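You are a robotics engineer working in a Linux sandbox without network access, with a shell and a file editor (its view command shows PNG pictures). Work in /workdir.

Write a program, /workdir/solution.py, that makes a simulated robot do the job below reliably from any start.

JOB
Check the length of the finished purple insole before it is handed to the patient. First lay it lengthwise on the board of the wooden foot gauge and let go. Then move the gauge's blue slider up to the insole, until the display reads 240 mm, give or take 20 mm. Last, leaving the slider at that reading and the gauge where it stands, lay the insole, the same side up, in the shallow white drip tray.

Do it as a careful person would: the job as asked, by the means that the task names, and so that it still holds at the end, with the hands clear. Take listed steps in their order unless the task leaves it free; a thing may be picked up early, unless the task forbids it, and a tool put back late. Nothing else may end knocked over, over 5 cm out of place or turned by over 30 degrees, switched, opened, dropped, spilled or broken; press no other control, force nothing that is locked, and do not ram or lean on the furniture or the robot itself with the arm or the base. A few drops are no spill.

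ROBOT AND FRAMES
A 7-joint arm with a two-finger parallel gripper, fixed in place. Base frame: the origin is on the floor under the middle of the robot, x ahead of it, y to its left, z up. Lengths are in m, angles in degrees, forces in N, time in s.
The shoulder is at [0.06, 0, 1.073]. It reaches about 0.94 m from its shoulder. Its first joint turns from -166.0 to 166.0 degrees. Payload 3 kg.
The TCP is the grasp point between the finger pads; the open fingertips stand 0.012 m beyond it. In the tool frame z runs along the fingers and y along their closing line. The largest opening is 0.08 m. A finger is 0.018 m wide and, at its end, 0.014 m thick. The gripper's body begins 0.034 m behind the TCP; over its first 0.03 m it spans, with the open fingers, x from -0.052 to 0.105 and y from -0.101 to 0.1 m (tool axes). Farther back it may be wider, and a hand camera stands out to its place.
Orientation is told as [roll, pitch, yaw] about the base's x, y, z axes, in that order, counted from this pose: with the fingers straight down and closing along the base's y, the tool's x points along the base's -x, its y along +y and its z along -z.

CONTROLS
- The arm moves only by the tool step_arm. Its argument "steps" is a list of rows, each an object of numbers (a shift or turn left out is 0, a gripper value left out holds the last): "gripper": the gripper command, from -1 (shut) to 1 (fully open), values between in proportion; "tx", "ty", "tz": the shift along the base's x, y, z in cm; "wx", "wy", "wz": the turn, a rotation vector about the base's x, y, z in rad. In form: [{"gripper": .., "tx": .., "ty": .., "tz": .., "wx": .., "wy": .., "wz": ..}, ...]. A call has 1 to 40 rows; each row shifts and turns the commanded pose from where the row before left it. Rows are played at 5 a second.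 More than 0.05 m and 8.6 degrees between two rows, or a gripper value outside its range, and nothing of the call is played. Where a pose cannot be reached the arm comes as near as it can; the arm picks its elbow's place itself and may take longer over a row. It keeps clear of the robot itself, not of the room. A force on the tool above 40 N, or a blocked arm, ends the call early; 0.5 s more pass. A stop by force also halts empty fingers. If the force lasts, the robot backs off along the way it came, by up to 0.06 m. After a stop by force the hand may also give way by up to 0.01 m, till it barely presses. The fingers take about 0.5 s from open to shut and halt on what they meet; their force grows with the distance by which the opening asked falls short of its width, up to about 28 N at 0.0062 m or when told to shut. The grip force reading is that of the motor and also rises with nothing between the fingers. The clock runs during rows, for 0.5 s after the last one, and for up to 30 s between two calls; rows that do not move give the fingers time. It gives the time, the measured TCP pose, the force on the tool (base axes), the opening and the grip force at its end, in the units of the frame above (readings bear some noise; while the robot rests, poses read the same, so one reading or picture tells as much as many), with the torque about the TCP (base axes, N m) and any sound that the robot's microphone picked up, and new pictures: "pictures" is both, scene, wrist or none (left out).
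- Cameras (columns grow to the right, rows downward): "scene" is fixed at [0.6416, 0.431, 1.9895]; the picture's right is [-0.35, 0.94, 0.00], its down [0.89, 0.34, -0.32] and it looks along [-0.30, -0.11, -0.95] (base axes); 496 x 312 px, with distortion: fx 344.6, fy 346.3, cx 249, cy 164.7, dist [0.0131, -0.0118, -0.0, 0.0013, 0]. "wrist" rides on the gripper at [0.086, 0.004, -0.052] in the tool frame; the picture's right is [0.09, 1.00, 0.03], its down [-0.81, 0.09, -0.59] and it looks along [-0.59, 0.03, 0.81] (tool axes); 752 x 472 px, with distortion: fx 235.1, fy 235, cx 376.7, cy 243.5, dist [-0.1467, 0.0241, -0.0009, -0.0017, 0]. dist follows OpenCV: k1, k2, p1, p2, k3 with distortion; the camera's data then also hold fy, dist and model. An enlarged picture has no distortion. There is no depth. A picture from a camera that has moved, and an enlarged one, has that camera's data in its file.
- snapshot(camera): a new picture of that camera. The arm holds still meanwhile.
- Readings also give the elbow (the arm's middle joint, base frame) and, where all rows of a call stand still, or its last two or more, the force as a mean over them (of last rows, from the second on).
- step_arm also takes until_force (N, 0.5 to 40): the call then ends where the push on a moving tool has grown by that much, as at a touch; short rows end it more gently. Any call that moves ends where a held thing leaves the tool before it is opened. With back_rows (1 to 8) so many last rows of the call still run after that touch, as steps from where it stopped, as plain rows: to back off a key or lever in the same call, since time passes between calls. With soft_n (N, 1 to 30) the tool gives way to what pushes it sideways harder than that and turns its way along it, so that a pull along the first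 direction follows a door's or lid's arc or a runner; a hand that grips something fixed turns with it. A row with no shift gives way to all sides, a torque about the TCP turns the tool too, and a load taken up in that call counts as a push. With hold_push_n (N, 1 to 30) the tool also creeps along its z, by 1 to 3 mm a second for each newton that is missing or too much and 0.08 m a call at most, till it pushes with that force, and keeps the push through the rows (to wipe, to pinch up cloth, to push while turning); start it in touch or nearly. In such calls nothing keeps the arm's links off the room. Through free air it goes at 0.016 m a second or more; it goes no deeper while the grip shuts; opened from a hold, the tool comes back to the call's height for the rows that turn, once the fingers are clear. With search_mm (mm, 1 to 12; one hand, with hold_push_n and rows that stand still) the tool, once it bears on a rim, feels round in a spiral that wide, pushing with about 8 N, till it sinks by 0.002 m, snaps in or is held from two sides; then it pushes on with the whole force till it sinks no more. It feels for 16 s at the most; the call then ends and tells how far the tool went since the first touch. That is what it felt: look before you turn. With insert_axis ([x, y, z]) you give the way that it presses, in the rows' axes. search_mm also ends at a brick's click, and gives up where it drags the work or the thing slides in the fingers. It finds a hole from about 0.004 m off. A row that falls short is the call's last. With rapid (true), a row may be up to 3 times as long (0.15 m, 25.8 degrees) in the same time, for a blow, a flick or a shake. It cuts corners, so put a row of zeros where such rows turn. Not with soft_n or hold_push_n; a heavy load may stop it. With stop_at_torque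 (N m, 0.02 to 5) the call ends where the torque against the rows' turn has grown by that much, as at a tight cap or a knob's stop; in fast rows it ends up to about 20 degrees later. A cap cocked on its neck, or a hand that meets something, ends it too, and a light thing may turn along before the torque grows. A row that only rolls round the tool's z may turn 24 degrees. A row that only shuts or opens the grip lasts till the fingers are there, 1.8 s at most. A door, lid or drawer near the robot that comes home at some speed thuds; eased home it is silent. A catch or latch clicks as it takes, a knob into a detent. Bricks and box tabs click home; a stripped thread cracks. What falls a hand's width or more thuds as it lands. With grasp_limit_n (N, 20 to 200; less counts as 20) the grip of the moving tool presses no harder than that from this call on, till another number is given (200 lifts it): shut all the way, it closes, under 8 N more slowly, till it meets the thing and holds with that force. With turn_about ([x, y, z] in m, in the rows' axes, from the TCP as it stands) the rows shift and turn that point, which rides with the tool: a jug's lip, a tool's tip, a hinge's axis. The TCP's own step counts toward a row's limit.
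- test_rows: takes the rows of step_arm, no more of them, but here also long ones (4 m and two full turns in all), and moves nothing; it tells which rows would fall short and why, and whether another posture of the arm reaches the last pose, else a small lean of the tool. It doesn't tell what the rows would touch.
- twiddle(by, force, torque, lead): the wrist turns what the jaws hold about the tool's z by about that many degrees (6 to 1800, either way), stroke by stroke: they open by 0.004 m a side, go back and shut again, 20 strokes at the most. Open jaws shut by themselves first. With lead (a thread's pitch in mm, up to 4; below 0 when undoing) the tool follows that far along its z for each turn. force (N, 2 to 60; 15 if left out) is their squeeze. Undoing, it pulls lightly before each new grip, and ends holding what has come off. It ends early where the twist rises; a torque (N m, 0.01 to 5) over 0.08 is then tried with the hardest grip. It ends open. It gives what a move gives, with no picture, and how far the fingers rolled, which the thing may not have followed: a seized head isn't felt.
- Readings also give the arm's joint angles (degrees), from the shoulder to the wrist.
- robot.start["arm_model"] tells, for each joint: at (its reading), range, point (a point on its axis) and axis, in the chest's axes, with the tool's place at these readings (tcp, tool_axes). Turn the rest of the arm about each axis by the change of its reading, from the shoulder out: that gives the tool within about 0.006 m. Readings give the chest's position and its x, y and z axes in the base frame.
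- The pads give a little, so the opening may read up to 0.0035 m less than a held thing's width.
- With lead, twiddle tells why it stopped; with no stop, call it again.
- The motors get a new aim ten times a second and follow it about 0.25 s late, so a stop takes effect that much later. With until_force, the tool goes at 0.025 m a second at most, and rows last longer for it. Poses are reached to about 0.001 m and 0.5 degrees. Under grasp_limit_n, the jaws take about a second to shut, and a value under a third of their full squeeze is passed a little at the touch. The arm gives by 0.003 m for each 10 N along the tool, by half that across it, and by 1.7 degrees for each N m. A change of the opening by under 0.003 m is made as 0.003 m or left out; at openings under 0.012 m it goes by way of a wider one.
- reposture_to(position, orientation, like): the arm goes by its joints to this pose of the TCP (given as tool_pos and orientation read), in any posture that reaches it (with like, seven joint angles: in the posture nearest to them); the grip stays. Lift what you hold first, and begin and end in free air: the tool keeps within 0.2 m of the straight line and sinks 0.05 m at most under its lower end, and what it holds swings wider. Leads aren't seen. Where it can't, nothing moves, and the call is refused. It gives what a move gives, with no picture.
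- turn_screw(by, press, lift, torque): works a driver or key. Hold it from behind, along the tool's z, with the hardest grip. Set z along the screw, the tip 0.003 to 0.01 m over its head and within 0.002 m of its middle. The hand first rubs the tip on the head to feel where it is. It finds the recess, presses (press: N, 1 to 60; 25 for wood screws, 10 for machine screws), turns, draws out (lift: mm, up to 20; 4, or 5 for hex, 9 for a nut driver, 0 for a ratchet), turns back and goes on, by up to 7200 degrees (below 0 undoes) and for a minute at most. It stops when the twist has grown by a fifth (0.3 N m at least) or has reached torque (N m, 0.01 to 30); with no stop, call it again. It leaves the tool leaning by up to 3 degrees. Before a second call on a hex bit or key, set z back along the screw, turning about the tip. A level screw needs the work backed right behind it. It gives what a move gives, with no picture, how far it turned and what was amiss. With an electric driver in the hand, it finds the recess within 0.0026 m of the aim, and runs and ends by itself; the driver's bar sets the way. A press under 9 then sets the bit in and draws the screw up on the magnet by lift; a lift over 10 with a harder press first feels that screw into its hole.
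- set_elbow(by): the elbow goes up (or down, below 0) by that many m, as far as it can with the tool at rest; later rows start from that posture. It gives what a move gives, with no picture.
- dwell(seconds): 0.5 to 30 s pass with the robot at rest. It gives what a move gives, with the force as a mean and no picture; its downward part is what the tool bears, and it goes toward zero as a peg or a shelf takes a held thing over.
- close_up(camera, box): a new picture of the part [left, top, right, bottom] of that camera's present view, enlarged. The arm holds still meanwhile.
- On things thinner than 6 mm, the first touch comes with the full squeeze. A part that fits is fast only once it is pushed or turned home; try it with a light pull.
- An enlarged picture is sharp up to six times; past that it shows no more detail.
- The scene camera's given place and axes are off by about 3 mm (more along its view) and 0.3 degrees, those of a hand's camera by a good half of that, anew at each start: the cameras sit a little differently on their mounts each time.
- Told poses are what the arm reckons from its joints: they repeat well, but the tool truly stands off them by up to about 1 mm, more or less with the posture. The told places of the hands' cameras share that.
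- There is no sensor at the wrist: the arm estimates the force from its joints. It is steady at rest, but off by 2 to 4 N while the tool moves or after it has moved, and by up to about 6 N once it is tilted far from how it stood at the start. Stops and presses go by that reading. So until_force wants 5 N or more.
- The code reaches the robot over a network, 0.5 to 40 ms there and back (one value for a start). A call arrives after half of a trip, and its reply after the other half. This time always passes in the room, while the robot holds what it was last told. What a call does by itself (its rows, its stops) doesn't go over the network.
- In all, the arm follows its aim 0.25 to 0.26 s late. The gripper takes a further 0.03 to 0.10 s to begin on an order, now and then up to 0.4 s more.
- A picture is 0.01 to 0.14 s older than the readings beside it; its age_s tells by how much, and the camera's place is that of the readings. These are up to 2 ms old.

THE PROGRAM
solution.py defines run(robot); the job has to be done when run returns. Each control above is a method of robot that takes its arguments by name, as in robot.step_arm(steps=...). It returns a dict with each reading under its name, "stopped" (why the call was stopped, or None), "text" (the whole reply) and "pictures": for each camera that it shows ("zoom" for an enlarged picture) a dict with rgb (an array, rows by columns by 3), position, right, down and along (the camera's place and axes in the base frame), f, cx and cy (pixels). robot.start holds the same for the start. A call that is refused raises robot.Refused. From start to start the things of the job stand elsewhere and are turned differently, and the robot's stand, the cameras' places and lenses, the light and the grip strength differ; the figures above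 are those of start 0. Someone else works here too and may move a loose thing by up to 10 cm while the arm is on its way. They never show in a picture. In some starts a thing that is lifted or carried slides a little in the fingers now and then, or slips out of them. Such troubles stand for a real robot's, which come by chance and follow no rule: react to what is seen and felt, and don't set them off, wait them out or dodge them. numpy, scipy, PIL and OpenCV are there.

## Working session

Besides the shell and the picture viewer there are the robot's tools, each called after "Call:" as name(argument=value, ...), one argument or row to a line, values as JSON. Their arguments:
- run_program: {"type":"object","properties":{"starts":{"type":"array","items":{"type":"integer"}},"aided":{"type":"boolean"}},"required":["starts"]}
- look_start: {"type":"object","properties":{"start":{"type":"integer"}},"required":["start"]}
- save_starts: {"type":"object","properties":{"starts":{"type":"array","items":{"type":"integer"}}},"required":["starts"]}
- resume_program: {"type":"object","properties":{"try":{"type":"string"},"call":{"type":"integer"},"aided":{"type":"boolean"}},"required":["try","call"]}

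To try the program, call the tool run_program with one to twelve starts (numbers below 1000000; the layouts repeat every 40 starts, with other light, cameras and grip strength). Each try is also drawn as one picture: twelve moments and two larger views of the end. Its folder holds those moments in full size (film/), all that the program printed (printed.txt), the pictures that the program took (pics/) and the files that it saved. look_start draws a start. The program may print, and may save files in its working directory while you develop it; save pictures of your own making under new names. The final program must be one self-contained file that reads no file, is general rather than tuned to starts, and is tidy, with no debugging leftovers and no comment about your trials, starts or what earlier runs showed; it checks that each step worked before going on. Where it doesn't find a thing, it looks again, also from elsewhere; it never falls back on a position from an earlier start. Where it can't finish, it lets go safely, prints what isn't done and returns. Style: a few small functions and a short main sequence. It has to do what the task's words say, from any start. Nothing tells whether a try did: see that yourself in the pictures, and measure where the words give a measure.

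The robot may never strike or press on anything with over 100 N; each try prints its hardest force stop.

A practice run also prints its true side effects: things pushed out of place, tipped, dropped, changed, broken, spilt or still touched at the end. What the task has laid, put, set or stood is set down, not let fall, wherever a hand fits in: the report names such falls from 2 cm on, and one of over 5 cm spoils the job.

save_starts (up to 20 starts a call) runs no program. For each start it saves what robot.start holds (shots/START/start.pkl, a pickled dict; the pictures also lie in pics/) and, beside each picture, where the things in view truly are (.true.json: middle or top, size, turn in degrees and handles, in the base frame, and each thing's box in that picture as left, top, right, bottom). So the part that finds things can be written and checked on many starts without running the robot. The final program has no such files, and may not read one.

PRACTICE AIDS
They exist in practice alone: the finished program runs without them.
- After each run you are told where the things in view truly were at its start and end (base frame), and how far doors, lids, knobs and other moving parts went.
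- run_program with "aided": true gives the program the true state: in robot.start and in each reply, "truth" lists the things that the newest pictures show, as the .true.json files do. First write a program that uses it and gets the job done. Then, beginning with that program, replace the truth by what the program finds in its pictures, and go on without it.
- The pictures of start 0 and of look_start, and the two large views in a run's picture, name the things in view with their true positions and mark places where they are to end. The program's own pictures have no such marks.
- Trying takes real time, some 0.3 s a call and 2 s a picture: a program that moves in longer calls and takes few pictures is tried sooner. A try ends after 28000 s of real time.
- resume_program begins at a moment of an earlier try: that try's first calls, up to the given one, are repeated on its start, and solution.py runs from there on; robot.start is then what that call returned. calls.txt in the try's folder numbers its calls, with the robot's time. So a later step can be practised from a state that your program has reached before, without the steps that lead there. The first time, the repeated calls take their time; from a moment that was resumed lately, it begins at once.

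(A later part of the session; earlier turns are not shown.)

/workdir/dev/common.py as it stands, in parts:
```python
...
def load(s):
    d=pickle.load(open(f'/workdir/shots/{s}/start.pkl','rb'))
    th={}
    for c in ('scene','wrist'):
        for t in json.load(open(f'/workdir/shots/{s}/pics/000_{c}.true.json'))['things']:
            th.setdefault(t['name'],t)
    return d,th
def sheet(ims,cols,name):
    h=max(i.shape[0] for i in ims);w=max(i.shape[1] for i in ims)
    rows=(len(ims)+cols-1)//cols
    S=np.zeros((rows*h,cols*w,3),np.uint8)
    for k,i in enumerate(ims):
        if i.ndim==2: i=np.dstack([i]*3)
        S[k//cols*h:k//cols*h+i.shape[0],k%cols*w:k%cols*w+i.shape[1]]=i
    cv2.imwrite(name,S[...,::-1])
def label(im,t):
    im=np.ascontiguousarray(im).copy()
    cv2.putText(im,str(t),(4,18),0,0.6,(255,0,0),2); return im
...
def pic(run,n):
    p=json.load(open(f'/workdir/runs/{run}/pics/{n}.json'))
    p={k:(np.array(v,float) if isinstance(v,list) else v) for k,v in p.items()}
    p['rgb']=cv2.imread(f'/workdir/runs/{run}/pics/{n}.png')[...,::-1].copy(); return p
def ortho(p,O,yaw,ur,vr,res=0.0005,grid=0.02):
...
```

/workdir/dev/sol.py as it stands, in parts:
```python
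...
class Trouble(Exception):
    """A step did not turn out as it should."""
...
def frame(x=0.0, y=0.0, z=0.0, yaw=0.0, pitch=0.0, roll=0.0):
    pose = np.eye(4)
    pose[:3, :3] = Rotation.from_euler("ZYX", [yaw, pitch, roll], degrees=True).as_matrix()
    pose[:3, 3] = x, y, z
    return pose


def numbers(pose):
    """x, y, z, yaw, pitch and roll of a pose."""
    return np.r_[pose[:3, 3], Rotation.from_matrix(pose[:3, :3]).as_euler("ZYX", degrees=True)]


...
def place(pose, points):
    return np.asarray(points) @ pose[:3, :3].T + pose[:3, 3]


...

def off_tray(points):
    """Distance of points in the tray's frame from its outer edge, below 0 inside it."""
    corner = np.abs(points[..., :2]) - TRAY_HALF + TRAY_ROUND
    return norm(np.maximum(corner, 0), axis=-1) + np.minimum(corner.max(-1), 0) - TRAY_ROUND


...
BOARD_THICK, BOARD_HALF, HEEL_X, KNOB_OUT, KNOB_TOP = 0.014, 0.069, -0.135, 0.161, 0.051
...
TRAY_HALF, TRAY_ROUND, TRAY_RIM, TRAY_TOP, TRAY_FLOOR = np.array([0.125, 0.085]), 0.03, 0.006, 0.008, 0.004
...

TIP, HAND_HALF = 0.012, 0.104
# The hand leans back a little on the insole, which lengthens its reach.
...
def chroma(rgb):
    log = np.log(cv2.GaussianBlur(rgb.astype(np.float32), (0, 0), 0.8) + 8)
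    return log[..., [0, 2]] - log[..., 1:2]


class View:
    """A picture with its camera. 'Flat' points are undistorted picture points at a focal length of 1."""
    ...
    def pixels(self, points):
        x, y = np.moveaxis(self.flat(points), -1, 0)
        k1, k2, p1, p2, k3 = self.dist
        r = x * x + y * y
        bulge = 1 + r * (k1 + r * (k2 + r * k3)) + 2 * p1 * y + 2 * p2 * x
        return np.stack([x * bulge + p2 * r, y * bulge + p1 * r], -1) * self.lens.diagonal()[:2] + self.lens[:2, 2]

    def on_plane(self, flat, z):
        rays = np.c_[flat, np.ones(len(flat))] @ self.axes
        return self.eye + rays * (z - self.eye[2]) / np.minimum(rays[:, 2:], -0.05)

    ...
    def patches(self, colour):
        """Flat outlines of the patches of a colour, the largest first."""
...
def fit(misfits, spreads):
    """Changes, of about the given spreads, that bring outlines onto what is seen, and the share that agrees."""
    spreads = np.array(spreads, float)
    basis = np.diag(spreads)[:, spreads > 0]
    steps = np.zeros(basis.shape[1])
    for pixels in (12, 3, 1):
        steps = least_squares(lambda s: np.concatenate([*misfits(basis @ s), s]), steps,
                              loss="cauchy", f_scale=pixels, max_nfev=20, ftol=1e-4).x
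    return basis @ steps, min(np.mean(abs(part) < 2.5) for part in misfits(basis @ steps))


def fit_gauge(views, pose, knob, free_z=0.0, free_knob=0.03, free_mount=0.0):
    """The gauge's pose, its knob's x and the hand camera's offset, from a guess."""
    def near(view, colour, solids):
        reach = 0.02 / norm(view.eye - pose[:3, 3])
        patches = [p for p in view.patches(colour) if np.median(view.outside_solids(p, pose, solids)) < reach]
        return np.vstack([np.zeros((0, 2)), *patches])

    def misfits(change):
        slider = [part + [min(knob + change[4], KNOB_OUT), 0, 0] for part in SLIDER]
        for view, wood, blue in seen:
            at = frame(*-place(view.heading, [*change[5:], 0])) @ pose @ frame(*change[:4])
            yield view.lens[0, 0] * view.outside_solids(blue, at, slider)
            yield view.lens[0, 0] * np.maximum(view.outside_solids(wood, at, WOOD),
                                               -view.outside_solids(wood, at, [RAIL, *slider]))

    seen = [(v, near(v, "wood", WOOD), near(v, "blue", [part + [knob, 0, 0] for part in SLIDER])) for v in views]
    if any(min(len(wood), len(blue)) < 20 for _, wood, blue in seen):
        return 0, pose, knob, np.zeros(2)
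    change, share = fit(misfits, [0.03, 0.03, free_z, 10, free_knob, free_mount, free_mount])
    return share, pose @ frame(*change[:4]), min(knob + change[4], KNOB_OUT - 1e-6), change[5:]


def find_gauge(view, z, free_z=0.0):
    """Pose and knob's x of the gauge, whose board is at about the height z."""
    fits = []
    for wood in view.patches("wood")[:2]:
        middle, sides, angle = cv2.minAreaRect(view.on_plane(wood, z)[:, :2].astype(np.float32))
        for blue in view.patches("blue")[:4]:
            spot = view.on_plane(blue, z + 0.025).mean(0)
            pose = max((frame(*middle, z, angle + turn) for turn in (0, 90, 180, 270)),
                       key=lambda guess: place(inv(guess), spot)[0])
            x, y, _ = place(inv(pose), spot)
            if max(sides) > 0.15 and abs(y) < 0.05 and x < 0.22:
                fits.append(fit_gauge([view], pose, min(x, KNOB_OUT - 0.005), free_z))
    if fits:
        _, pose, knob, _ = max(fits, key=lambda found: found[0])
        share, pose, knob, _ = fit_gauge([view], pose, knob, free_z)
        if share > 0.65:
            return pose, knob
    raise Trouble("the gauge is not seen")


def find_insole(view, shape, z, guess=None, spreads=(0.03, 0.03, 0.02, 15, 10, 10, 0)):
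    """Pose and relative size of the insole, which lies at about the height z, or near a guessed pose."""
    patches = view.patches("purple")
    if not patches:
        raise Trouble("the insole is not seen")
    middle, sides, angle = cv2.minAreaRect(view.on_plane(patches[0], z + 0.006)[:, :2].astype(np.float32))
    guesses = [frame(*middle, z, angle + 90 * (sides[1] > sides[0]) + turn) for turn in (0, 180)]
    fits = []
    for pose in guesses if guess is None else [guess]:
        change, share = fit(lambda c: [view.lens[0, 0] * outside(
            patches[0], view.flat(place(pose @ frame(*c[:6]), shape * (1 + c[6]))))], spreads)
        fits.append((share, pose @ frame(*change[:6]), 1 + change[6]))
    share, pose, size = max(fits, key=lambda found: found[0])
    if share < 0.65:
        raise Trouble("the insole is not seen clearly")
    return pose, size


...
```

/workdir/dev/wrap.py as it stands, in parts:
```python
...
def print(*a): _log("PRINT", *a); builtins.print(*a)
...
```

View /workdir/start0/pics/000_scene.png

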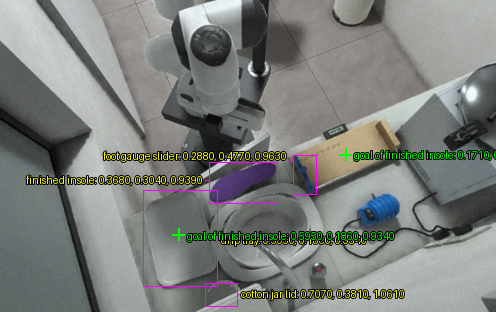

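```bash
cd /workdir && grep -v "== fit share" runs/007_start1/log.txt | sed 's/ tray .*//; s/: the force on.*//; s/j4.7.*touch/touch/; s/j4.7.*//' | head -90; ls runs/007_start1/pics | head -50; cat dev/cal_i.py; cat dev/core.py | head -60
```

```text
        TRUE ins [339.4 -57.3 -13.7   0.1] tilt 0
>> survey
  #1 snapshot
        TRUE ins [339.4 -57.3 -13.7   0.1] tilt 0
     == fit_gauge 0 [-25.    3.8 -36.   87.4   0.    0. ] read 285.0 [0. 0.] 0.0s
     == fit_gauge 1.0 [-2.4  9.  -3.2 -0.4  0.   0. ] read 290.0 [0. 0.] 0.2s
     == fit_gauge 1.0 [-2.4  9.  -3.1 -0.4  0.   0. ] read 290.0 [0. 0.] 0.1s
  #2 close_up
        TRUE ins [339.4 -57.3 -13.7   0.1] tilt 0
     == fit_gauge 0.91 [-0.1 10.6  1.5 -0.4  0.   0. ] read 288.8 [0. 0.] 0.1s
  #3 t=4.9 [140.4   9.6 161.2 179.9   0.   -0.1] op 0.0799 F [0.5, -1.4, -0.5] 
  #4 t=5.6 [140.4   9.4 161.4 179.8   0.1  -0.2] op 0.0799 F [0.7, -1.4, -0.5] 
        TRUE ins [339.4 -57.3 -13.7   0.1] tilt 0
  #5 t=8.7 [ 39.7   1.7 151.4  89.5  -0.3   0.2] op 0.0799 F [1.1, -0.3, 0.3] 
  #6 t=9.4 [ 39.9   1.3 151.4  89.7  -0.3   0.2] op 0.0799 F [1.4, -0.7, 0.5] 
        TRUE ins [339.4 -57.3 -13.7   0.1] tilt 0
     == fit_gauge 0.94 [-1.1  0.3 -0.9 -0.4  0.   0. ] read 290.0 [-1.6  2.8] 0.4s
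  #7 t=11.2 [18.8  0.5 36.6 89.7  0.   0.1] op 0.0799 F [0.3, 0.3, 1.6] 
  #8 t=13.7 [19.3  0.1 13.2 89.7  0.1  0.1] op 0.0799 F [-1.2, 0.2, 1.6] touch stopped in row 10
  #9 t=14.8 [19.5  0.1 13.1 89.7  0.1  0. ] op 0.0799 F [-2.2, 0.7, 1.6] touch stopped in row 3
  #10 t=16.1 [ 19.2  -0.6 132.5  89.7   0.1   0. ] op 0.0799 F [0.7, -0.1, -1.1] 
     == fit_gauge 0.93 [-0.9 10.5  0.3 -0.4  0.   0. ] read 290.0 [0. 0.] 0.1s
     == survey mount [-1.6  2.8  2. ] [-1.1  0.3  1.1 -0.4  0.   0. ] 0.9s
>> lay_on_gauge
>> pick
>> locate_insole
  #11 snapshot
        TRUE ins [339.4 -57.3 -13.7   0.1] tilt 0
     == find_insole [340.4 -59.1 -12.9  -0.9   0.    0. ] 1.0 0.0s
  #12 t=19.3 [360.1 -58.6 138.1 179.1  -0.1   0. ] op 0.0799 F [0.4, 0.9, -0.2] 
  #13 t=20.0 [360.  -58.7 138.1 178.9   0.    0. ] op 0.0799 F [0.4, 0.7, -0.2] 
        TRUE ins [339.4 -57.3 -13.7   0.1] tilt 0
     == find_insole [339.8 -58.4 -13.3  -1.3  -1.   -2.6] 1.0 0.1s
  #14 t=21.2 [360.  -58.7 138.1 178.9   0.    0. ] op 0.0691 F [0.5, 0.9, -0.1] 
  #15 t=22.3 [288.8 -55.9  70.5 174.9  -8.8   2.5] op 0.0691 F [2.2, 0.0, -0.3] 
  #16 t=26.0 [288.7 -58.   25.8 175.   -8.8   2.5] op 0.0691 F [1.7, 0.2, 1.5] touch  
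  #17 t=26.7 [288.7 -58.   26.  175.   -8.8   2.5] op 0.0691 F [1.7, 0.2, 1.4] 
        TRUE ins [339.4 -57.3 -13.7   0.1] tilt 0
     == find_insole [337.7 -58.5 -13.3  -0.7  -0.9  -2.6] 1.0 0.0s
  #18 t=27.7 [286.9 -58.3  20.  175.5  -8.8   2.5] op 0.0691 F [0.2, -0.4, 0.7] touch  
  #19 t=29.2 [286.5 -58.3  11.9 175.5  -8.8   2.4] op 0.0689 F [1.4, -0.8, 0.1] touch stopped in row 5
  #20 t=30.4 [286.8 -58.1  11.7 175.7  -8.9   2.1] op 0.0689 F [0.4, -0.9, 0.4] touch stopped in row 3
>> ease_out
  #21 t=31.1 [287.  -59.1  41.  175.1  -9.    2.7] op 0.0691 F [1.9, 0.9, -2.7] 
  #22 t=32.4 [286.9 -58.7  41.1 175.1  -9.1   2.7] op 0.0 F [1.2, 0.0, -2.3] 
  #23 t=33.3 [342.4 -58.6  36.7 179.8   0.1   0.1] op 0.0 F [-0.9, 1.4, 0.2] 
  #24 t=36.2 [343.  -58.2   9.  179.2   0.2   0.1] op 0.0 F [0.7, 0.4, 0.5] touch stopped in row 12
  #25 t=37.2 [342.9 -58.4   8.9 179.2   0.1  -0.1] op 0.0 F [1.1, 0.8, 1.1] touch stopped in row 3
  #26 t=38.7 [342.8 -65.3   8.8 179.2   0.1  -0.3] op 0.0 F [1.8, 1.4, 2.5] 
  #27 t=39.6 [342.4 -66.7  66.9 179.2   0.1  -0.1] op 0.0 F [0.1, -0.3, -0.4] 
>> locate_insole
  #28 t=40.7 [358.4 -58.8 137.9 179.2   0.1  -0.1] op 0.0 F [1.6, 0.0, -1.6] 
  #29 t=41.4 [358.2 -58.9 137.4 179.2   0.1  -0.1] op 0.0 F [1.5, 0.0, -1.8] 
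        TRUE ins [338.6 -64.4 -13.7   0.1] tilt 0
     == find_insole [339.7 -65.6 -13.8  -1.1  -0.8  -4.1] 1.0 0.1s
  #30 t=42.9 [358.2 -58.9 137.4 179.2   0.1  -0.1] op 0.0686 F [1.6, 0.0, -1.6] 
  #31 t=44.0 [287.9 -60.1  69.5 175.1  -9.1   4.1] op 0.0686 F [3.6, -1.5, 1.4] 
  #32 t=47.5 [289.7 -63.   25.1 174.5  -8.8   4.3] op 0.0686 F [1.3, -1.4, 0.4] touch  
  #33 t=48.2 [289.6 -62.9  25.  174.5  -8.8   4.2] op 0.0686 F [1.3, -1.2, 0.6] 
        TRUE ins [338.6 -64.4 -13.7   0.1] tilt 0
     == find_insole [335.4 -65.5 -13.8  -1.1  -0.8  -4.1] 1.0 0.0s
  #34 t=49.4 [285.6 -64.   19.5 174.5  -8.8   4.2] op 0.0686 F [1.7, -0.2, 0.0] touch  
  #35 t=51.5 [284.7 -65.1   3.8 175.   -9.1   4. ] op 0.0683 F [-1.2, -0.2, 1.0] touch stopped in row 8
  #36 t=52.6 [284.8 -65.2   3.6 175.   -9.1   3.7] op 0.0686 F [-0.4, 0.3, 1.7] touch stopped in row 3
>> ease_out
  #37 t=53.3 [284.9 -65.6  33.1 175.   -9.    3.9] op 0.0686 F [1.2, -1.5, -1.2] 
  #38 t=54.9 [284.9 -65.6  33.3 175.   -9.    3.8] op 0.0 F [0.8, -1.4, -1.1] 
  #39 t=55.8 [339.8 -65.3  36.2 178.5   0.    0. ] op 0.0 F [-0.6, -0.2, -1.2] 
  #40 t=58.6 [340.4 -65.5   9.  179.    0.1   0. ] op 0.0 F [-1.3, -0.4, 1.0] touch stopped in row 12
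  #41 t=59.7 [340.4 -65.3   9.  179.    0.1   0. ] op 0.0 F [-0.5, -0.1, 0.4] touch stopped in row 3
  #42 t=61.8 [340.4 -54.1   8.8 179.    0.1  -0.1] op 0.0 F [-2.8, -2.1, 3.7] 
  #43 t=62.7 [340.6 -54.   68.  179.    0.2   0. ] op 0.0 F [1.1, -0.8, -1.6] 
>> locate_insole
  #44 t=63.8 [355.1 -66.3 135.6 179.    0.    0.1] op 0.0 F [0.2, -0.9, 0.2] 
  #45 t=64.5 [355.  -65.9 135.1 178.9  -0.1   0.3] op 0.0 F [0.7, -1.2, 0.7] 
        TRUE ins [339.7 -52.3 -13.7   0.1] tilt 0
     == find_insole [340.3 -53.2 -12.8  -0.6  -1.2  -3. ] 1.0 0.1s
  #46 t=65.9 [354.9 -65.8 135.1 178.9   0.    0.3] op 0.0691 F [0.7, -1.2, 0.6] 
  #47 t=67.0 [289.2 -50.1  71.7 175.4  -8.9   2.9] op 0.0691 F [0.5, -0.1, 0.2] 
  #48 t=70.7 [288.5 -52.   24.7 175.4  -8.5   3. ] op 0.0691 F [0.5, 1.4, 0.6] touch  
  #49 t=71.4 [288.6 -51.9  24.9 175.4  -8.5   3. ] op 0.0691 F [0.5, 1.3, 0.5] 
        TRUE ins [339.7 -52.3 -13.7   0.1] tilt 0
     == find_insole [339.5 -53.5 -12.8  -0.1  -1.1  -3. ] 1.0 0.0s
  #50 t=72.4 [289.3 -53.9  20.  175.9  -9.    2.9] op 0.0691 F [0.7, 1.0, 1.3] touch  
  #51 t=74.0 [288.9 -54.1  12.8 176.   -9.    2.5] op 0.0689 F [0.8, -0.4, 0.7] touch stopped in row 6
  #52 t=75.1 [288.6 -54.   12.7 176.   -8.5   2.5] op 0.0689 F [-1.1, -0.5, 1.7] touch stopped in row 3
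>> ease_out
  #53 t=75.8 [288.9 -54.1  42.3 175.9  -8.5   2.7] op 0.0691 F [1.8, 1.3, -1.4] 
  #54 t=77.1 [288.9 -54.1  42.5 175.9  -8.5   2.6] op 0.0 F [2.3, 1.1, -1.1] 
  #55 t=78.0 [ 344.9  -53.1   37.6 -179.8    0.1    0.2] op 0.0 F [0.3, 0.4, 0.6] 
000_scene.json
000_scene.png
000_wrist.json
000_wrist.png
001_scene.json
001_scene.png
002_zoom.json
002_zoom.png
004_wrist.json
004_wrist.png
007_wrist.json
007_wrist.png
013_scene.json
013_scene.png
015_wrist.json
015_wrist.png
020_wrist.json
020_wrist.png
035_wrist.json
035_wrist.png
040_wrist.json
040_wrist.png
055_wrist.json
055_wrist.png
060_wrist.json
060_wrist.png
075_wrist.json
075_wrist.png
080_wrist.json
080_wrist.png
from common import *
from core import *
np.set_printoptions(precision=1,suppress=True,linewidth=200)
cal=np.load('dev/cal.npy')
xs=np.array([-117.5,-113,-105,-92,-75,-55,-35,-15,5,25,45,65,85,100,111,116.])
up=np.interp(xs,[-118,-110,-95,-75,-30,0,50,75,100,115,117.5],[2,13,24,28,25,31,39,38,31,18,10])
lo=np.interp(xs,[-118,-110,-95,-75,-30,0,50,75,100,115,117.5],[-2,-16,-26,-30,-33,-36,-39,-31,-14,2,10])
n=len(xs); m0=np.r_[up,lo[::-1],np.full(2*n,7.)]
def model(m): return np.c_[np.r_[xs,xs[::-1]],m[:2*n],m[2*n:]]/1000
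D=[]
for i,s in enumerate((17,5,18)):
    T,log=pickle.load(open(f'runs/006_start{s}/log.pkl','rb')); st=load(s)[0]
    I=T['finished insole']; pose=np.r_[I['centre'][:2],T['foot gauge board']['top'][2]-.014+cal[i,2]/1000,np.radians(I['yaw'])]
    V=[]
    for l in log:
        if l['tag'] in('insole','tray'):
            R=Rotation.from_euler('xyz',l['now']['orientation'],degrees=True).as_matrix(); v=View(l['now']['pictures']['wrist'],cast_of(st['pictures']['wrist']),R@cal[i,4:7]/1000)
            V.append((v,v.outline('purple',place(pose,box((-.13,.13),(-.07,.07),(0,.02))))))
    D.append((pose,V))
def res(x,show=False):
    m=m0+x[:len(m0)]; M=model(m); out=[np.diff(m[2*n:],2)*.2]
    for i,(pose,V) in enumerate(D):
        y=x[len(m0)+3*i:][:3]; p=pose+np.r_[y[:2],0,y[2]]/1000; out.append(y*[1,1,.05])
        for v,w in V:
            r=distance(w,v.flat(place(p,M)))*1000*(v.eye[2]-pose[2])/(1+(w*w).sum(1))**.5; out.append(r)
            if show: print(i,np.median(abs(r)).round(2),np.median(r).round(2),(abs(r)<1.5).mean().round(2))
    return np.concatenate(out)
x=np.zeros(len(m0)+9)
for fs in(3,.5): x=least_squares(res,x,loss='cauchy',f_scale=fs,max_nfev=15).x
M=model(m0+x[:len(m0)])*1000
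print(np.c_[M[:n],M[n:][::-1,1:]]); print(x[len(m0):].reshape(3,3)); res(x,True)
import cv2, numpy as np
from scipy.optimize import least_squares
from scipy.spatial.transform import Rotation
HUES = {"purple": (64, 0.28), "blue": (129, 0.22), "wood": (-60, 0.125)}
def chroma(rgb):
    log = np.log(cv2.GaussianBlur(rgb.astype(np.float32), (0, 0), 0.8) + 8)
    return log[..., [0, 2]] - log[..., 1:2]
def cast_of(p): return np.median(chroma(p['rgb']).reshape(-1,2),0)
class View:
    def __init__(self, picture, cast, shift=0.0):
        self.rgb = picture["rgb"]
        self.eye = np.asarray(picture["position"]) + shift
        self.axes = np.array([picture[k] for k in ("right", "down", "along")])
        self.lens = np.array([[picture["f"], 0, picture["cx"]], [0, picture.get("fy", picture["f"]), picture["cy"]], [0, 0, 1]])
        self.dist = np.array(picture.get("dist", np.zeros(5)), float)
        tint = chroma(self.rgb) - cast
        self.tint = tint - np.median(tint[np.linalg.norm(tint, axis=2) < 0.1], axis=0)
    def rays(self, pixels):
        flat = cv2.undistortPointsIter(np.array(pixels, float).reshape(-1, 1, 2), self.lens, self.dist, None, None, (3, 40, 1e-6))
        return flat.reshape(-1, 2)
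    def flat(self, points, shift=0.0):
        seen = (points - self.eye - shift) @ self.axes.T
        return seen[..., :2] / np.maximum(seen[..., 2:], 0.005)
    def pixels(self, points):
        return self.px(self.flat(points))
    def px(self, f):
        x, y = np.moveaxis(f, -1, 0)
        k1, k2, p1, p2, k3 = self.dist
        r = x * x + y * y
        g = 1 + r * (k1 + r * (k2 + r * k3))
        bent = np.stack([x * g + 2 * p1 * x * y + p2 * (r + 2 * x * x), y * g + p1 * (r + 2 * y * y) + 2 * p2 * x * y], -1)
        return bent * self.lens.diagonal()[:2] + self.lens[:2, 2]
    def score(self, colour):
        hue, level = HUES[colour]
        c, s = np.cos(np.radians(hue)), np.sin(np.radians(hue))
        return self.tint @ [c, s] - 1.5 * np.maximum(np.abs(self.tint @ [-s, c]) - 0.4*level, 0) - level
    def outline(self, colour, zone, n=250):
        score = self.score(colour)
        keep = np.zeros(score.shape, np.uint8)
        cv2.fillConvexPoly(keep, cv2.convexHull(np.clip(self.pixels(zone), -3000, 3000).astype(np.int32)), 1)
        mask = cv2.morphologyEx((score > 0).astype(np.uint8) * keep, cv2.MORPH_OPEN, np.ones((3, 3)))
        cs = cv2.findContours(mask, cv2.RETR_EXTERNAL, cv2.CHAIN_APPROX_NONE)[0]
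        big = max(map(cv2.contourArea, cs))
        p = np.vstack([c[:, 0] for c in cs if cv2.contourArea(c) > 0.03 * big])
        p = p[(p > 2).all(1) & (p < np.array(score.shape[::-1]) - 3).all(1)]
        p = p[::max(1, len(p) // n)]
        gy, gx = np.gradient(score); g = np.c_[gx[p[:,1],p[:,0]], gy[p[:,1],p[:,0]]]
        step = g * (score[p[:,1],p[:,0]] / ((g * g).sum(1) + 1e-9))[:, None]
        return self.rays(p - np.clip(step, -1, 1))
def distance(points, polygon):
    edge = np.roll(polygon, -1, 0) - polygon
    rel = points[:, None] - polygon
    t = np.clip((rel * edge).sum(2) / ((edge * edge).sum(1) + 1e-18), 0, 1)
    gap = np.sqrt(((rel - t[..., None] * edge) ** 2).sum(2).min(1))
    spans = (rel[..., 1] < 0) != (rel[..., 1] < edge[:, 1])
    left = (rel[..., 0] * edge[:, 1] - rel[..., 1] * edge[:, 0]) * edge[:, 1] < 0
    return np.where((spans & left).sum(1) % 2, -gap, gap)
def hull(p): return p[cv2.convexHull(p.astype(np.float32), returnPoints=False)[:, 0]]
def box(x, y, z): return np.array([[a, b, c] for a in x for b in y for c in z], float)
def place(pose, pts):
```

```bash
cd /workdir/dev && cat > t3.py <<'E'
from common import *
ims=[]
for s in (17,5,18):
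    T,log=pickle.load(open(f'../runs/006_start{s}/log.pkl','rb'))
    M=T['drip mat']; print({k:M[k] for k in M if k!='box'}, [l['tag'] for l in log])
    for l in log:
        if l['tag'] in('stray','tray'):
            p=list(l['now']['pictures'].values())[0]
            im=ortho(p,M['top'],M['yaw'],(-.16,.16),(-.12,.12),.0006,0)
            g=im.astype(float); m=np.median(g[100:300,100:400]); im=np.clip((g/m-1)*250+160,0,255).astype(np.uint8)
            ims.append(label(im,f"{s} {l['tag']} {p['rgb'].shape}"))
sheet(ims,2,'a.png')
print(T['finished insole'])
E
python t3.py
```

```text
{'name': 'drip mat', 'top': [0.635, 0.165, 0.93], 'size': [0.238, 0.158], 'yaw': 44.0} ['tray', 'sgauge', 'insole', 'insole', 'insole', 'insole', 'insole', 'gauge', 'gauge', 'gauge', 'stray', 'gauge']
{'name': 'drip mat', 'top': [0.751, 0.199, 0.929], 'size': [0.238, 0.158], 'yaw': 49.0} ['tray', 'sgauge', 'insole', 'insole', 'insole', 'insole', 'insole', 'gauge', 'gauge', 'gauge', 'stray', 'gauge']
{'name': 'drip mat', 'top': [0.735, 0.028, 0.943], 'size': [0.238, 0.158], 'yaw': 39.0} ['tray', 'sgauge', 'insole', 'insole', 'insole', 'insole', 'insole', 'gauge', 'gauge', 'gauge', 'stray', 'gauge']
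{'name': 'finished insole', 'centre': [0.521, 0.135, 0.948], 'size': [0.235, 0.079, 0.017], 'yaw': -52.0, 'tilt': 0, 'foot_top_z': [0.939, 0.956]}
```

View /workdir/dev/a.png

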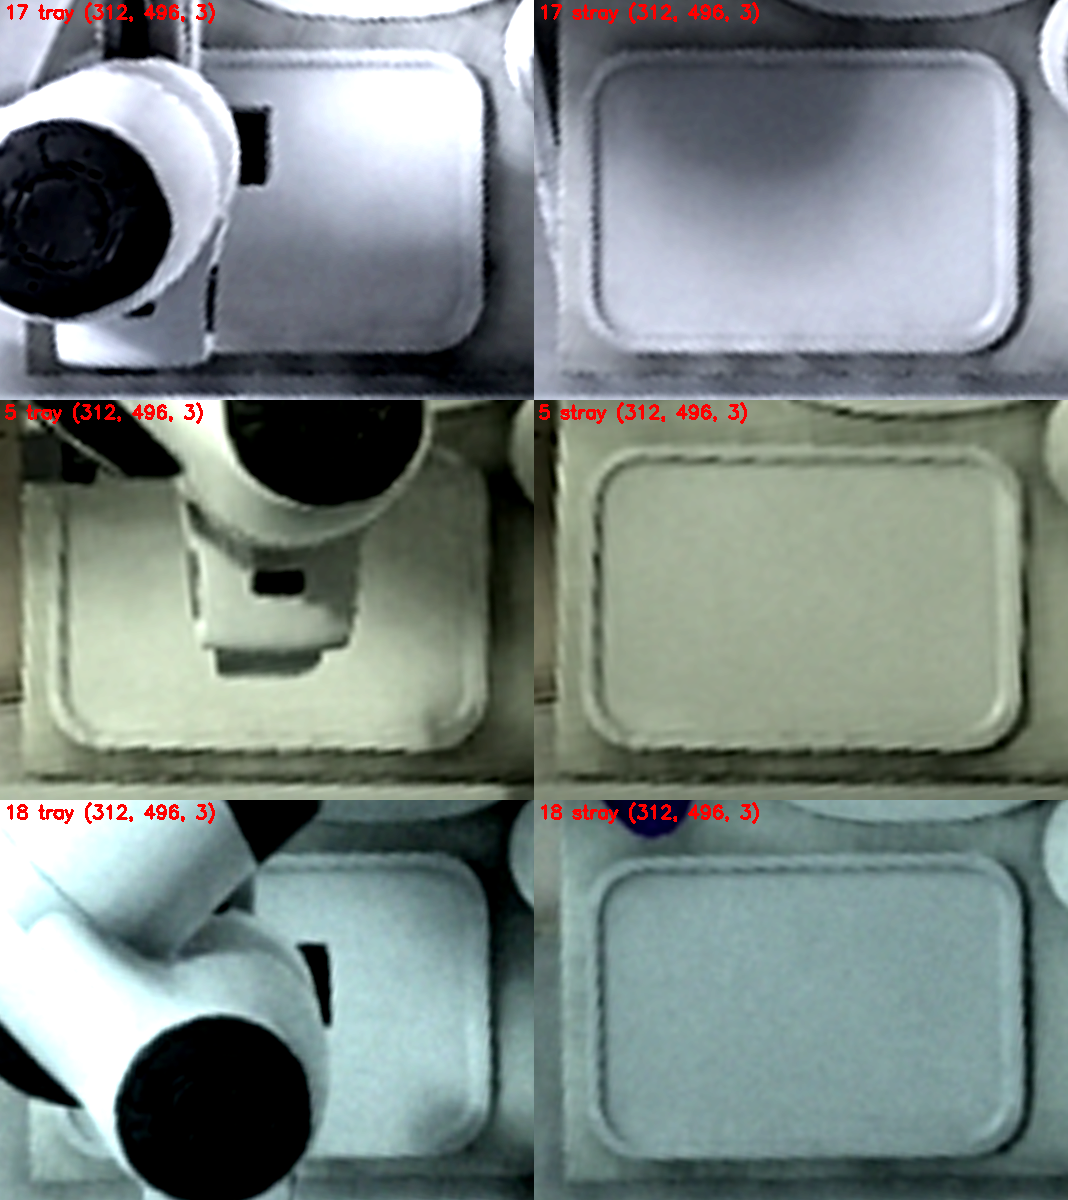

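```bash
cd /workdir/dev && cat > t4.py <<'E'
import time,sys
from common import *
from sol import *
np.set_printoptions(precision=1,suppress=True,linewidth=200)
def match_tray(view, around, half, cell, turns, faint=5, inner=.7, calm=1.0):
    def grid(reach):
        xs, ys = (np.arange(-int(r / cell), int(r / cell) + 1) * cell for r in reach)
        return np.stack(np.broadcast_arrays(xs, ys[:, None], 0), -1)
    def slopes(image, faint):
        slope = np.dstack(np.gradient(image))
        return slope / np.hypot(norm(slope, axis=2, keepdims=True), faint)
    plane, patch = grid(half), grid([0.15, 0.15])
    grey = np.log(cv2.GaussianBlur(view.rgb.mean(2), (0, 0), 0.7) + 8)
    spots = np.clip(view.pixels(place(around, plane)), -9, 9999).astype(np.float32)
    edges = np.nan_to_num(slopes(cv2.remap(grey, spots, None, cv2.INTER_LINEAR, borderValue=np.nan), faint * cell))
    edges = np.dstack([edges, (edges**2).sum(2)])
    best = (-1, around)
    for turn in turns:
        gap = off_tray(place(frame(yaw=-turn), patch))
        outer, inn, floor = np.exp(-(gap / cell) ** 2), np.exp(-((gap + TRAY_RIM) / cell) ** 2), gap < -3*TRAY_RIM
        rim = np.dstack([slopes(gap, 1e-9) * ((inner*inn-outer) / outer.sum())[..., None], -calm*floor/floor.sum()])
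        score = sum(cv2.filter2D(edges[..., k], -1, rim[..., k], borderType=cv2.BORDER_CONSTANT) for k in range(3))
        if score.max() > best[0]:
            best = score.max(), around @ frame(*plane.reshape(-1, 3)[score.argmax()], turn)
    return best
def e(A,B):
    n=(numbers(inv(A)@B)*[1000,1000,1000,1,1,1])[[0,1,3]]; n[2]=(n[2]+90)%180-90; return n
if __name__=='__main__':
  D=[]
  for s in range(40):
    d,T=load(s); p=d['pictures']['scene']; v=View(p,np.median(chroma(p['rgb']),axis=(0,1)),np.eye(4))
    b=np.array(T["foot gauge board"]["top"]); h=T["foot gauge slider"]["handles"][0]-b; G=frame(*b,np.degrees(np.arctan2(h[1],h[0])))
    D.append((s,v,G,frame(*T['drip mat']['top'],T['drip mat']['yaw'])))
  for kw in (dict(calm=0),dict(calm=1),dict(calm=1,faint=3),dict(calm=1,faint=8),dict(calm=1,inner=1),dict(calm=2,inner=1)):
    E=[];S=[]
    for s,v,G,M in D:
        sc,g=match_tray(v,G@frame(.45,.05,-.006),(0.45, 0.3), 0.003, range(0, 180, 3),**kw); E.append(e(M,g)); S.append(sc)
    E=np.array(E);S=np.array(S); bad=abs(E).max(1)>14
    print(kw,'bad',np.where(bad)[0],S[bad].round(2).tolist(),'good',np.sort(S[~bad])[[0,1,2,3,10,-1]].round(2).tolist(),E[~bad].mean(0),E[~bad].std(0))
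E
time python t4.py
```

```text
{'calm': 0} bad [ 0  2  5 15 20 24 28 29 30 35 36] [0.41, 0.44, 0.52, 0.45, 0.44, 0.38, 0.57, 0.41, 0.39, 0.43, 0.44] good [0.43, 0.47, 0.49, 0.49, 0.52, 0.8] [-0.7  1.   0.1] [5.9 5.6 0.7]
{'calm': 1} bad [ 0  2  7  8  9 12 15 16 19 24 28 29 30 33 35 36 38] [0.31, 0.14, 0.15, 0.16, 0.23, 0.2, 0.28, 0.18, 0.25, 0.14, 0.3, 0.1, 0.16, 0.13, 0.14, 0.07, 0.3] good [0.14, 0.15, 0.21, 0.23, 0.37, 0.7] [-0.1  1.4 -0.1] [5.6 5.5 0.6]
{'calm': 1, 'faint': 3} bad [ 0  2  3  4  7  8  9 10 12 15 16 19 21 24 26 28 29 30 33 35 36 38] [0.3, 0.15, 0.32, 0.17, 0.15, 0.13, 0.2, 0.11, 0.08, 0.23, 0.16, 0.25, 0.11, 0.1, 0.14, 0.15, 0.09, 0.14, 0.12, 0.12, 0.07, 0.29] good [0.07, 0.08, 0.12, 0.25, 0.4, 0.69] [ 0.7  0.8 -0.1] [5.2 5.3 0.7]
{'calm': 1, 'faint': 8} bad [ 0 15 24 28 29 30 35 38] [0.31, 0.28, 0.18, 0.39, 0.12, 0.17, 0.16, 0.29] good [0.09, 0.2, 0.2, 0.21, 0.3, 0.69] [ 0.   1.1 -0.1] [6.3 5.5 0.8]
{'calm': 1, 'inner': 1} bad [ 0  2  3  7 12 16 19 24 26 28 29 30 33 35 36 38] [0.35, 0.13, 0.39, 0.16, 0.15, 0.15, 0.28, 0.1, 0.16, 0.29, 0.12, 0.16, 0.14, 0.14, 0.08, 0.33] good [0.18, 0.21, 0.23, 0.25, 0.41, 0.82] [-0.9  1.9 -0.1] [5.3 5.2 0.6]
{'calm': 2, 'inner': 1} bad [ 0  2  3  4  7  8  9 10 11 12 16 19 21 24 26 28 29 30 31 32 33 35 36 38] [0.32, 0.13, 0.3, 0.16, 0.13, 0.11, 0.15, 0.07, 0.08, 0.04, 0.14, 0.23, 0.09, 0.08, 0.12, 0.07, 0.09, 0.12, 0.07, 0.04, 0.11, 0.11, 0.05, 0.25] good [0.16, 0.18, 0.3, 0.33, 0.5, 0.75] [-1.5  0.8 -0.1] [5.  5.8 0.7]
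real	1m51.599s
user	1m51.076s
sys	0m0.624s
```

```bash
cd /workdir/dev && cp sol.py sol_v1.py && python - <<'E'
s=open('sol.py').read()
s=s.replace("[min(knob + change[4], KNOB_OUT), 0, 0]","[knob + change[4], 0, 0]").replace("min(knob + change[4], KNOB_OUT - 1e-6)","knob + change[4]").replace("min(x, KNOB_OUT - 0.005)","x")
open('sol.py','w').write(s)
E
cat > t1.py <<'E'
import time
from common import load
from sol import *
np.set_printoptions(precision=1,suppress=True,linewidth=200)
out=[]
for s in range(40):
    d,T=load(s); p=d['pictures']['scene']; v=View(p,np.median(chroma(p['rgb']),axis=(0,1)),np.eye(4)); v.heading=np.eye(4)
    b=np.array(T["foot gauge board"]["top"]); h=T["foot gauge slider"]["handles"][0]-b; G=frame(*b,np.degrees(np.arctan2(h[1],h[0])))
    e=lambda A,B:(numbers(inv(A)@B)*[1000,1000,1000,1,1,1])[:4].round().astype(int).tolist()
    try: g,k=find_gauge(v,.9,.1); out.append(f"{s}:{e(G,g)}{k*1000:.0f}")
    except Trouble as x: out.append(f"{s}:FAIL")
print(*out,sep='  ')
E
python t1.py; cat t2.py; grep -v "== fit share" ../runs/007_start5/log.txt | sed 's/ tray .*//; s/: the force on.*//; s/j4.7.*touch/touch/; s/j4.7.*//' | tail -22; ls ../runs/007_start5/pics | tail -4
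```

```text
0:[-35, -20, -56, 0]178  1:[-4, 9, -7, 0]162  2:[-18, -14, -63, 0]184  3:[-20, -12, -46, 0]177  4:[6, 2, 3, 0]161  5:[13, -4, 28, 0]154  6:[-74, -13, -100, -2]201  7:[-81, -13, -83, 0]202  8:[-31, -13, -76, 0]187  9:[-34, 0, -61, 0]179  10:[-27, -15, -72, 0]183  11:[-25, -1, -54, 1]174  12:[-18, -7, -72, 1]185  13:[-20, -9, -52, 0]178  14:[4, -1, 16, 0]157  15:[-4, -3, -3, 0]160  16:[13, 0, 16, 0]154  17:[-39, -8, -62, 0]179  18:[2, -2, 3, 0]161  19:[-24, -9, -26, 0]170  20:[-34, -2, -61, 0]179  21:[-26, -12, -79, 0]186  22:[-16, -8, -35, 0]172  23:[-10, -6, -7, 0]162  24:[-2, -4, -14, 0]162  25:[-4, -9, 10, 0]160  26:[-36, -8, -55, 0]180  27:[-2, -1, 1, 0]162  28:[-8, -21, -78, 0]185  29:[-40, -12, -51, 0]176  30:[19, 1, 23, 0]155  31:FAIL  32:[-19, -1, -58, 1]183  33:[13, -7, 9, 0]156  34:[2, -2, 0, 0]160  35:[-25, -15, -36, 0]172  36:[-1, -8, -17, 0]167  37:[-2, 5, 2, 0]161  38:[-78, -29, -103, 0]204  39:[-4, -1, -2, 0]162
from common import load, sheet, label
from sol import *
ims=[]
for s in (0,2,6,7,8,9,21,28,31,38,5,30):
    d,T=load(s); p=d['pictures']['scene']; v=View(p,np.median(chroma(p['rgb']),axis=(0,1)),np.eye(4))
    c=v.pixels(np.array(T["foot gauge board"]["top"])); k=2.4
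    M=np.array([[k,0,190-k*c[0]],[0,k,170-k*c[1]]]); im=cv2.warpAffine(v.rgb,M,(380,340))
    for col,cc in(('wood',(255,0,0)),('blue',(0,255,0))):
        for q in v.patches(col):
            for x in v.pixels(v.on_plane(q,.9))*k+M[:,2]: cv2.circle(im,tuple(x.round().astype(int).tolist()),1,cc,-1)
    ims.append(label(im,s))
sheet(ims,4,'a.png')
     == find_insole [369.3 -29.1  15.    0.1   0.2   0.4] 1.0 0.0s
>> carry
  #43 t=72.7 [-40.7   5.3  32.  174.6 -10.5   2.4] op 0.0611 F [-0.1, -0.7, 0.2] 
  #44 t=73.4 [-40.2   5.4  31.7 174.6 -10.5   2.4] op 0.0611 F [0.0, -0.8, 0.3] 
        TRUE ins [13.8  5.5 15.3  1.2] tilt 3
     == find_insole [ 8.8  3.3 16.3  0.1  0.2 -0.3] 1.0 0.0s
>> set_down
  #45 t=74.6 [-62.    4.5  24.3 174.6 -10.5   2.4] op 0.0611 F [0.1, -2.0, -0.3] 
  #46 t=76.2 [-62.2   5.1  16.2 174.7 -10.    1.8] op 0.0611 F [0.2, -1.0, 1.6] touch stopped in row 5
  #47 t=77.3 [-62.2   5.3  16.1 174.7 -10.2   1.7] op 0.0611 F [0.2, -0.9, 0.5] touch stopped in row 3
  #48 t=78.2 [-62.1   4.5  15.9 174.6 -10.1   2.2] op 0.0691 F [-0.4, -1.0, -0.1] 
  #49 t=79.9 [-61.8   5.1  95.8 174.6 -10.1   2.2] op 0.0691 F [-1.5, -1.1, 0.1] 
>> read_gauge
  #50 t=83.0 [ 39.1 -10.2 150.3  89.5   0.1  -0. ] op 0.0691 F [-1.3, -1.1, -0.8] 
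  #51 t=83.7 [ 38.9 -10.3 150.4  89.8   0.1  -0.1] op 0.0691 F [-1.9, -0.7, -0.2] 
        TRUE ins [-8.2  4.8  0.3  1.2] tilt 0
     == fit_gauge 0.26 [-1.1 -0.2  0.8  0.   0.   0. ] read 263.9 [0. 0.] 0.1s
     == fit_gauge 0 [-20.1  -2.    0.8  85.3   0.    0. ] read 285.0 [0. 0.] 0.0s
     == fit_gauge 0.26 [-1.1 -0.2  0.8  0.   0.   0. ] read 263.9 [0. 0.] 0.1s
   !! read_gauge the gauge is not seen
   !! lay_on_gauge the gauge is not seen
PRINT Not done: lay_on_gauge the gauge is not seen
055_wrist.json
055_wrist.png
063_wrist.json
063_wrist.png
```

```bash
cd /workdir/dev && sed -i 's/find_gauge(v,.9,.1)/find_gauge(v,float(__import__("sys").argv[1]),.1)/' t1.py && python t1.py 1.0; cat > ov2.py <<'E'
import sys
from common import *
from sol import *
ims=[]
for a in sys.argv[2:]:
    run,n=a.split('/'); p=pic(run,n); cam='wrist' if 'wrist' in n else 'scene'
    v=View(p,np.median(chroma(pic(run,'000_'+cam)['rgb']),axis=(0,1)),np.eye(4)); im=v.rgb.copy()
    for col,cc in(('wood',(255,0,0)),('blue',(0,255,0)),('purple',(255,255,0))):
        for q in v.patches(col):
            for x in v.pixels(v.eye+np.c_[q,np.ones(len(q))]@v.axes): cv2.circle(im,tuple(x.round().astype(int).tolist()),1,cc,-1)
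    ims.append(label(im,a))
sheet(ims,int(sys.argv[1]),'a.png')
E
python ov2.py 2 007_start5/063_wrist 007_start5/055_wrist
```

```text
0:[-35, -3, 4, 0]195  1:[-4, 9, -7, 0]162  2:[-18, -14, -63, 0]184  3:[2, 4, 18, 0]158  4:[6, 2, 3, 0]161  5:[13, -4, 28, 0]154  6:[9, 5, 11, -1]156  7:[-48, -5, 5, 1]204  8:[-6, 0, -7, 0]165  9:[2, -2, 8, 0]158  10:[-2, -4, -11, 0]164  11:[-40, 4, -21, 0]199  12:[-18, -7, -72, 1]185  13:[3, 0, 7, 0]160  14:[-35, -1, 3, 0]195  15:[-49, -6, -13, 1]202  16:[-39, -3, -10, 1]199  17:[-3, 3, -1, -1]160  18:[2, -2, 3, 0]161  19:[-24, -9, -26, 0]170  20:[-36, 1, -5, 0]198  21:[-3, 4, -8, 0]163  22:[-23, -1, 13, -1]193  23:[-46, -6, -8, 0]199  24:[-34, -4, -13, 0]194  25:[-4, -9, 10, 0]160  26:[-7, 6, 5, 0]161  27:[-2, -1, 1, 0]162  28:[7, -9, -11, -1]164  29:[-50, -5, -8, 0]205  30:[-38, -2, 3, 0]205  31:FAIL  32:[-19, -1, -58, 1]183  33:[-33, -8, -2, 0]199  34:[-30, -3, -2, 1]192  35:[-36, -8, 8, 0]200  36:[-1, -8, -17, 0]167  37:[-43, 4, -2, 0]203  38:[-45, -9, -9, 1]205  39:[-4, -1, -2, 0]162
```

View /workdir/dev/a.png

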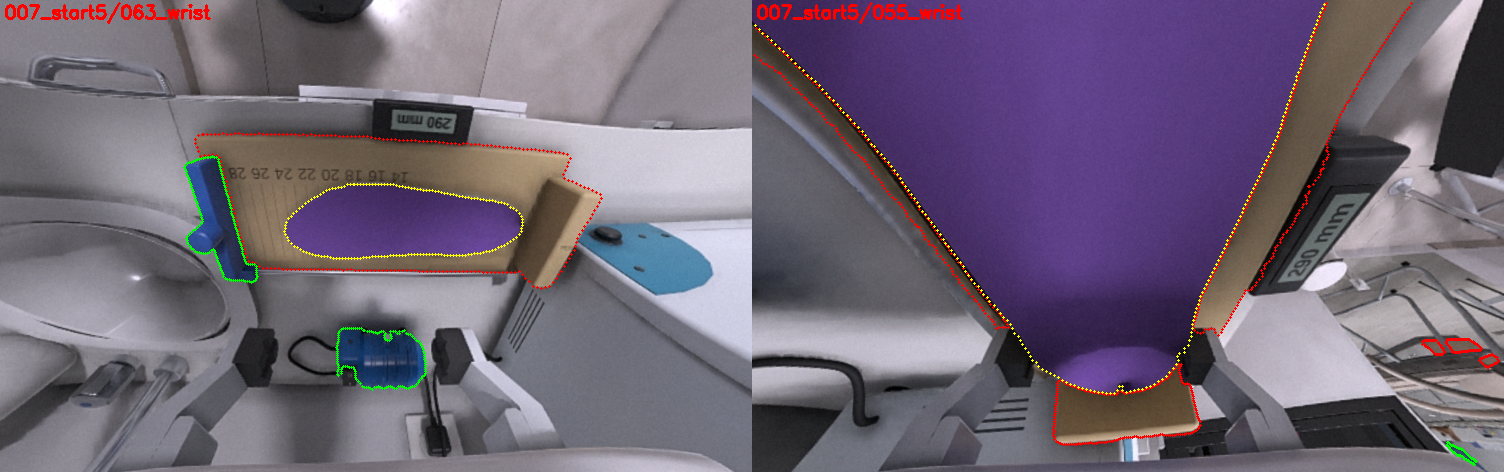

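```bash
cd /workdir/dev && cp sol_v1.py sol.py && python - <<'E'
s=open('sol.py').read()
a=s.index("def find_gauge"); b=s.index("def find_insole")
s=s[:a]+'''def find_gauge(view, heights, free_z=0.0):
    """Pose and knob's x of the gauge, whose board is at about one of the heights."""
    fits = []
    for z, wood, blue in product(heights, view.patches("wood")[:2], view.patches("blue")[:4]):
        middle, length = long_axis(view.on_plane(wood, z))
        x, y, _ = place(inv(middle), view.on_plane(blue, z + 0.02).mean(0))
        if length > 0.15 and abs(y) < 0.05 and abs(x) < 0.22:
            knob = min(abs(x), KNOB_OUT - 0.002)
            fits.append(fit_gauge([view], middle @ frame(x, yaw=180 * (x < 0)) @ frame(-knob), knob, free_z))
    if fits:
        _, pose, knob, _ = max(fits, key=lambda found: found[0])
        share, pose, knob, _ = fit_gauge([view], pose, knob, free_z)
        if share > AGREES:
            return pose, knob
    raise Trouble("the gauge is not seen")


'''+s[b:]
s=s.replace('''def off_tray''','''def long_axis(points):
    """Pose along the middle of the smallest rectangle round level points, and its length."""
    middle, sides, angle = cv2.minAreaRect(points[:, :2].astype(np.float32))
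    return frame(*middle, points[0, 2], angle + 90 * (sides[1] > sides[0])), max(sides)


def off_tray''')
s=s.replace("import cv2\n","from itertools import product\n\nimport cv2\n")
s=s.replace("min(np.mean(abs(part) < 2.5) for part","min(np.mean(1 / (1 + (part / 2.5) ** 2)) for part").replace("TIP, HAND_HALF =","AGREES = 0.6\nTIP, HAND_HALF =").replace("share < 0.65","share < AGREES")
open('sol.py','w').write(s)
E
sed -i 's/float(__import__("sys").argv\[1\])/eval(__import__("sys").argv[1])/' t1.py; time python t1.py "(.8,.9,1,1.1)"
```

```text
0:[2, -2, 6, 0]158  1:[-2, 9, -3, 0]161  2:[1, 0, 7, 0]161  3:[2, 4, 18, 0]158  4:[6, 2, 3, 0]161  5:[12, -4, 27, 0]155  6:[9, 5, 11, -1]156  7:[12, -1, 31, 0]154  8:[-2, 2, 4, 0]161  9:[2, -2, 8, 0]158  10:[2, -3, -2, 0]161  11:[-3, 4, -18, 0]161  12:[1, 3, 6, 0]161  13:[3, 0, 7, 0]160  14:[4, -1, 16, 0]157  15:[-3, -3, 0, 0]159  16:[13, 0, 16, 0]154  17:[-3, 3, -1, -1]160  18:[2, -2, 3, 0]161  19:[13, -9, 22, -1]155  20:[2, 1, 3, 0]160  21:[-1, 5, -1, 0]161  22:[16, 0, 20, -1]155  23:[-8, -6, -4, 0]161  24:[0, -3, -11, 0]161  25:[-4, -9, 10, 0]160  26:[-7, 6, 6, 0]161  27:[-1, -1, 4, 0]161  28:[9, -8, -4, -1]161  29:[4, -3, 7, 0]156  30:[20, 1, 25, 0]154  31:FAIL  32:[-4, 2, 9, 0]161  33:[13, -7, 9, 0]156  34:[2, -2, 0, 0]160  35:[12, -7, 21, 0]155  36:[5, -8, -1, 0]161  37:[14, 8, 25, -1]154  38:[10, 0, 13, 0]156  39:[-2, -1, 1, 0]161
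real	0m27.166s
user	0m26.984s
sys	0m0.428s
```

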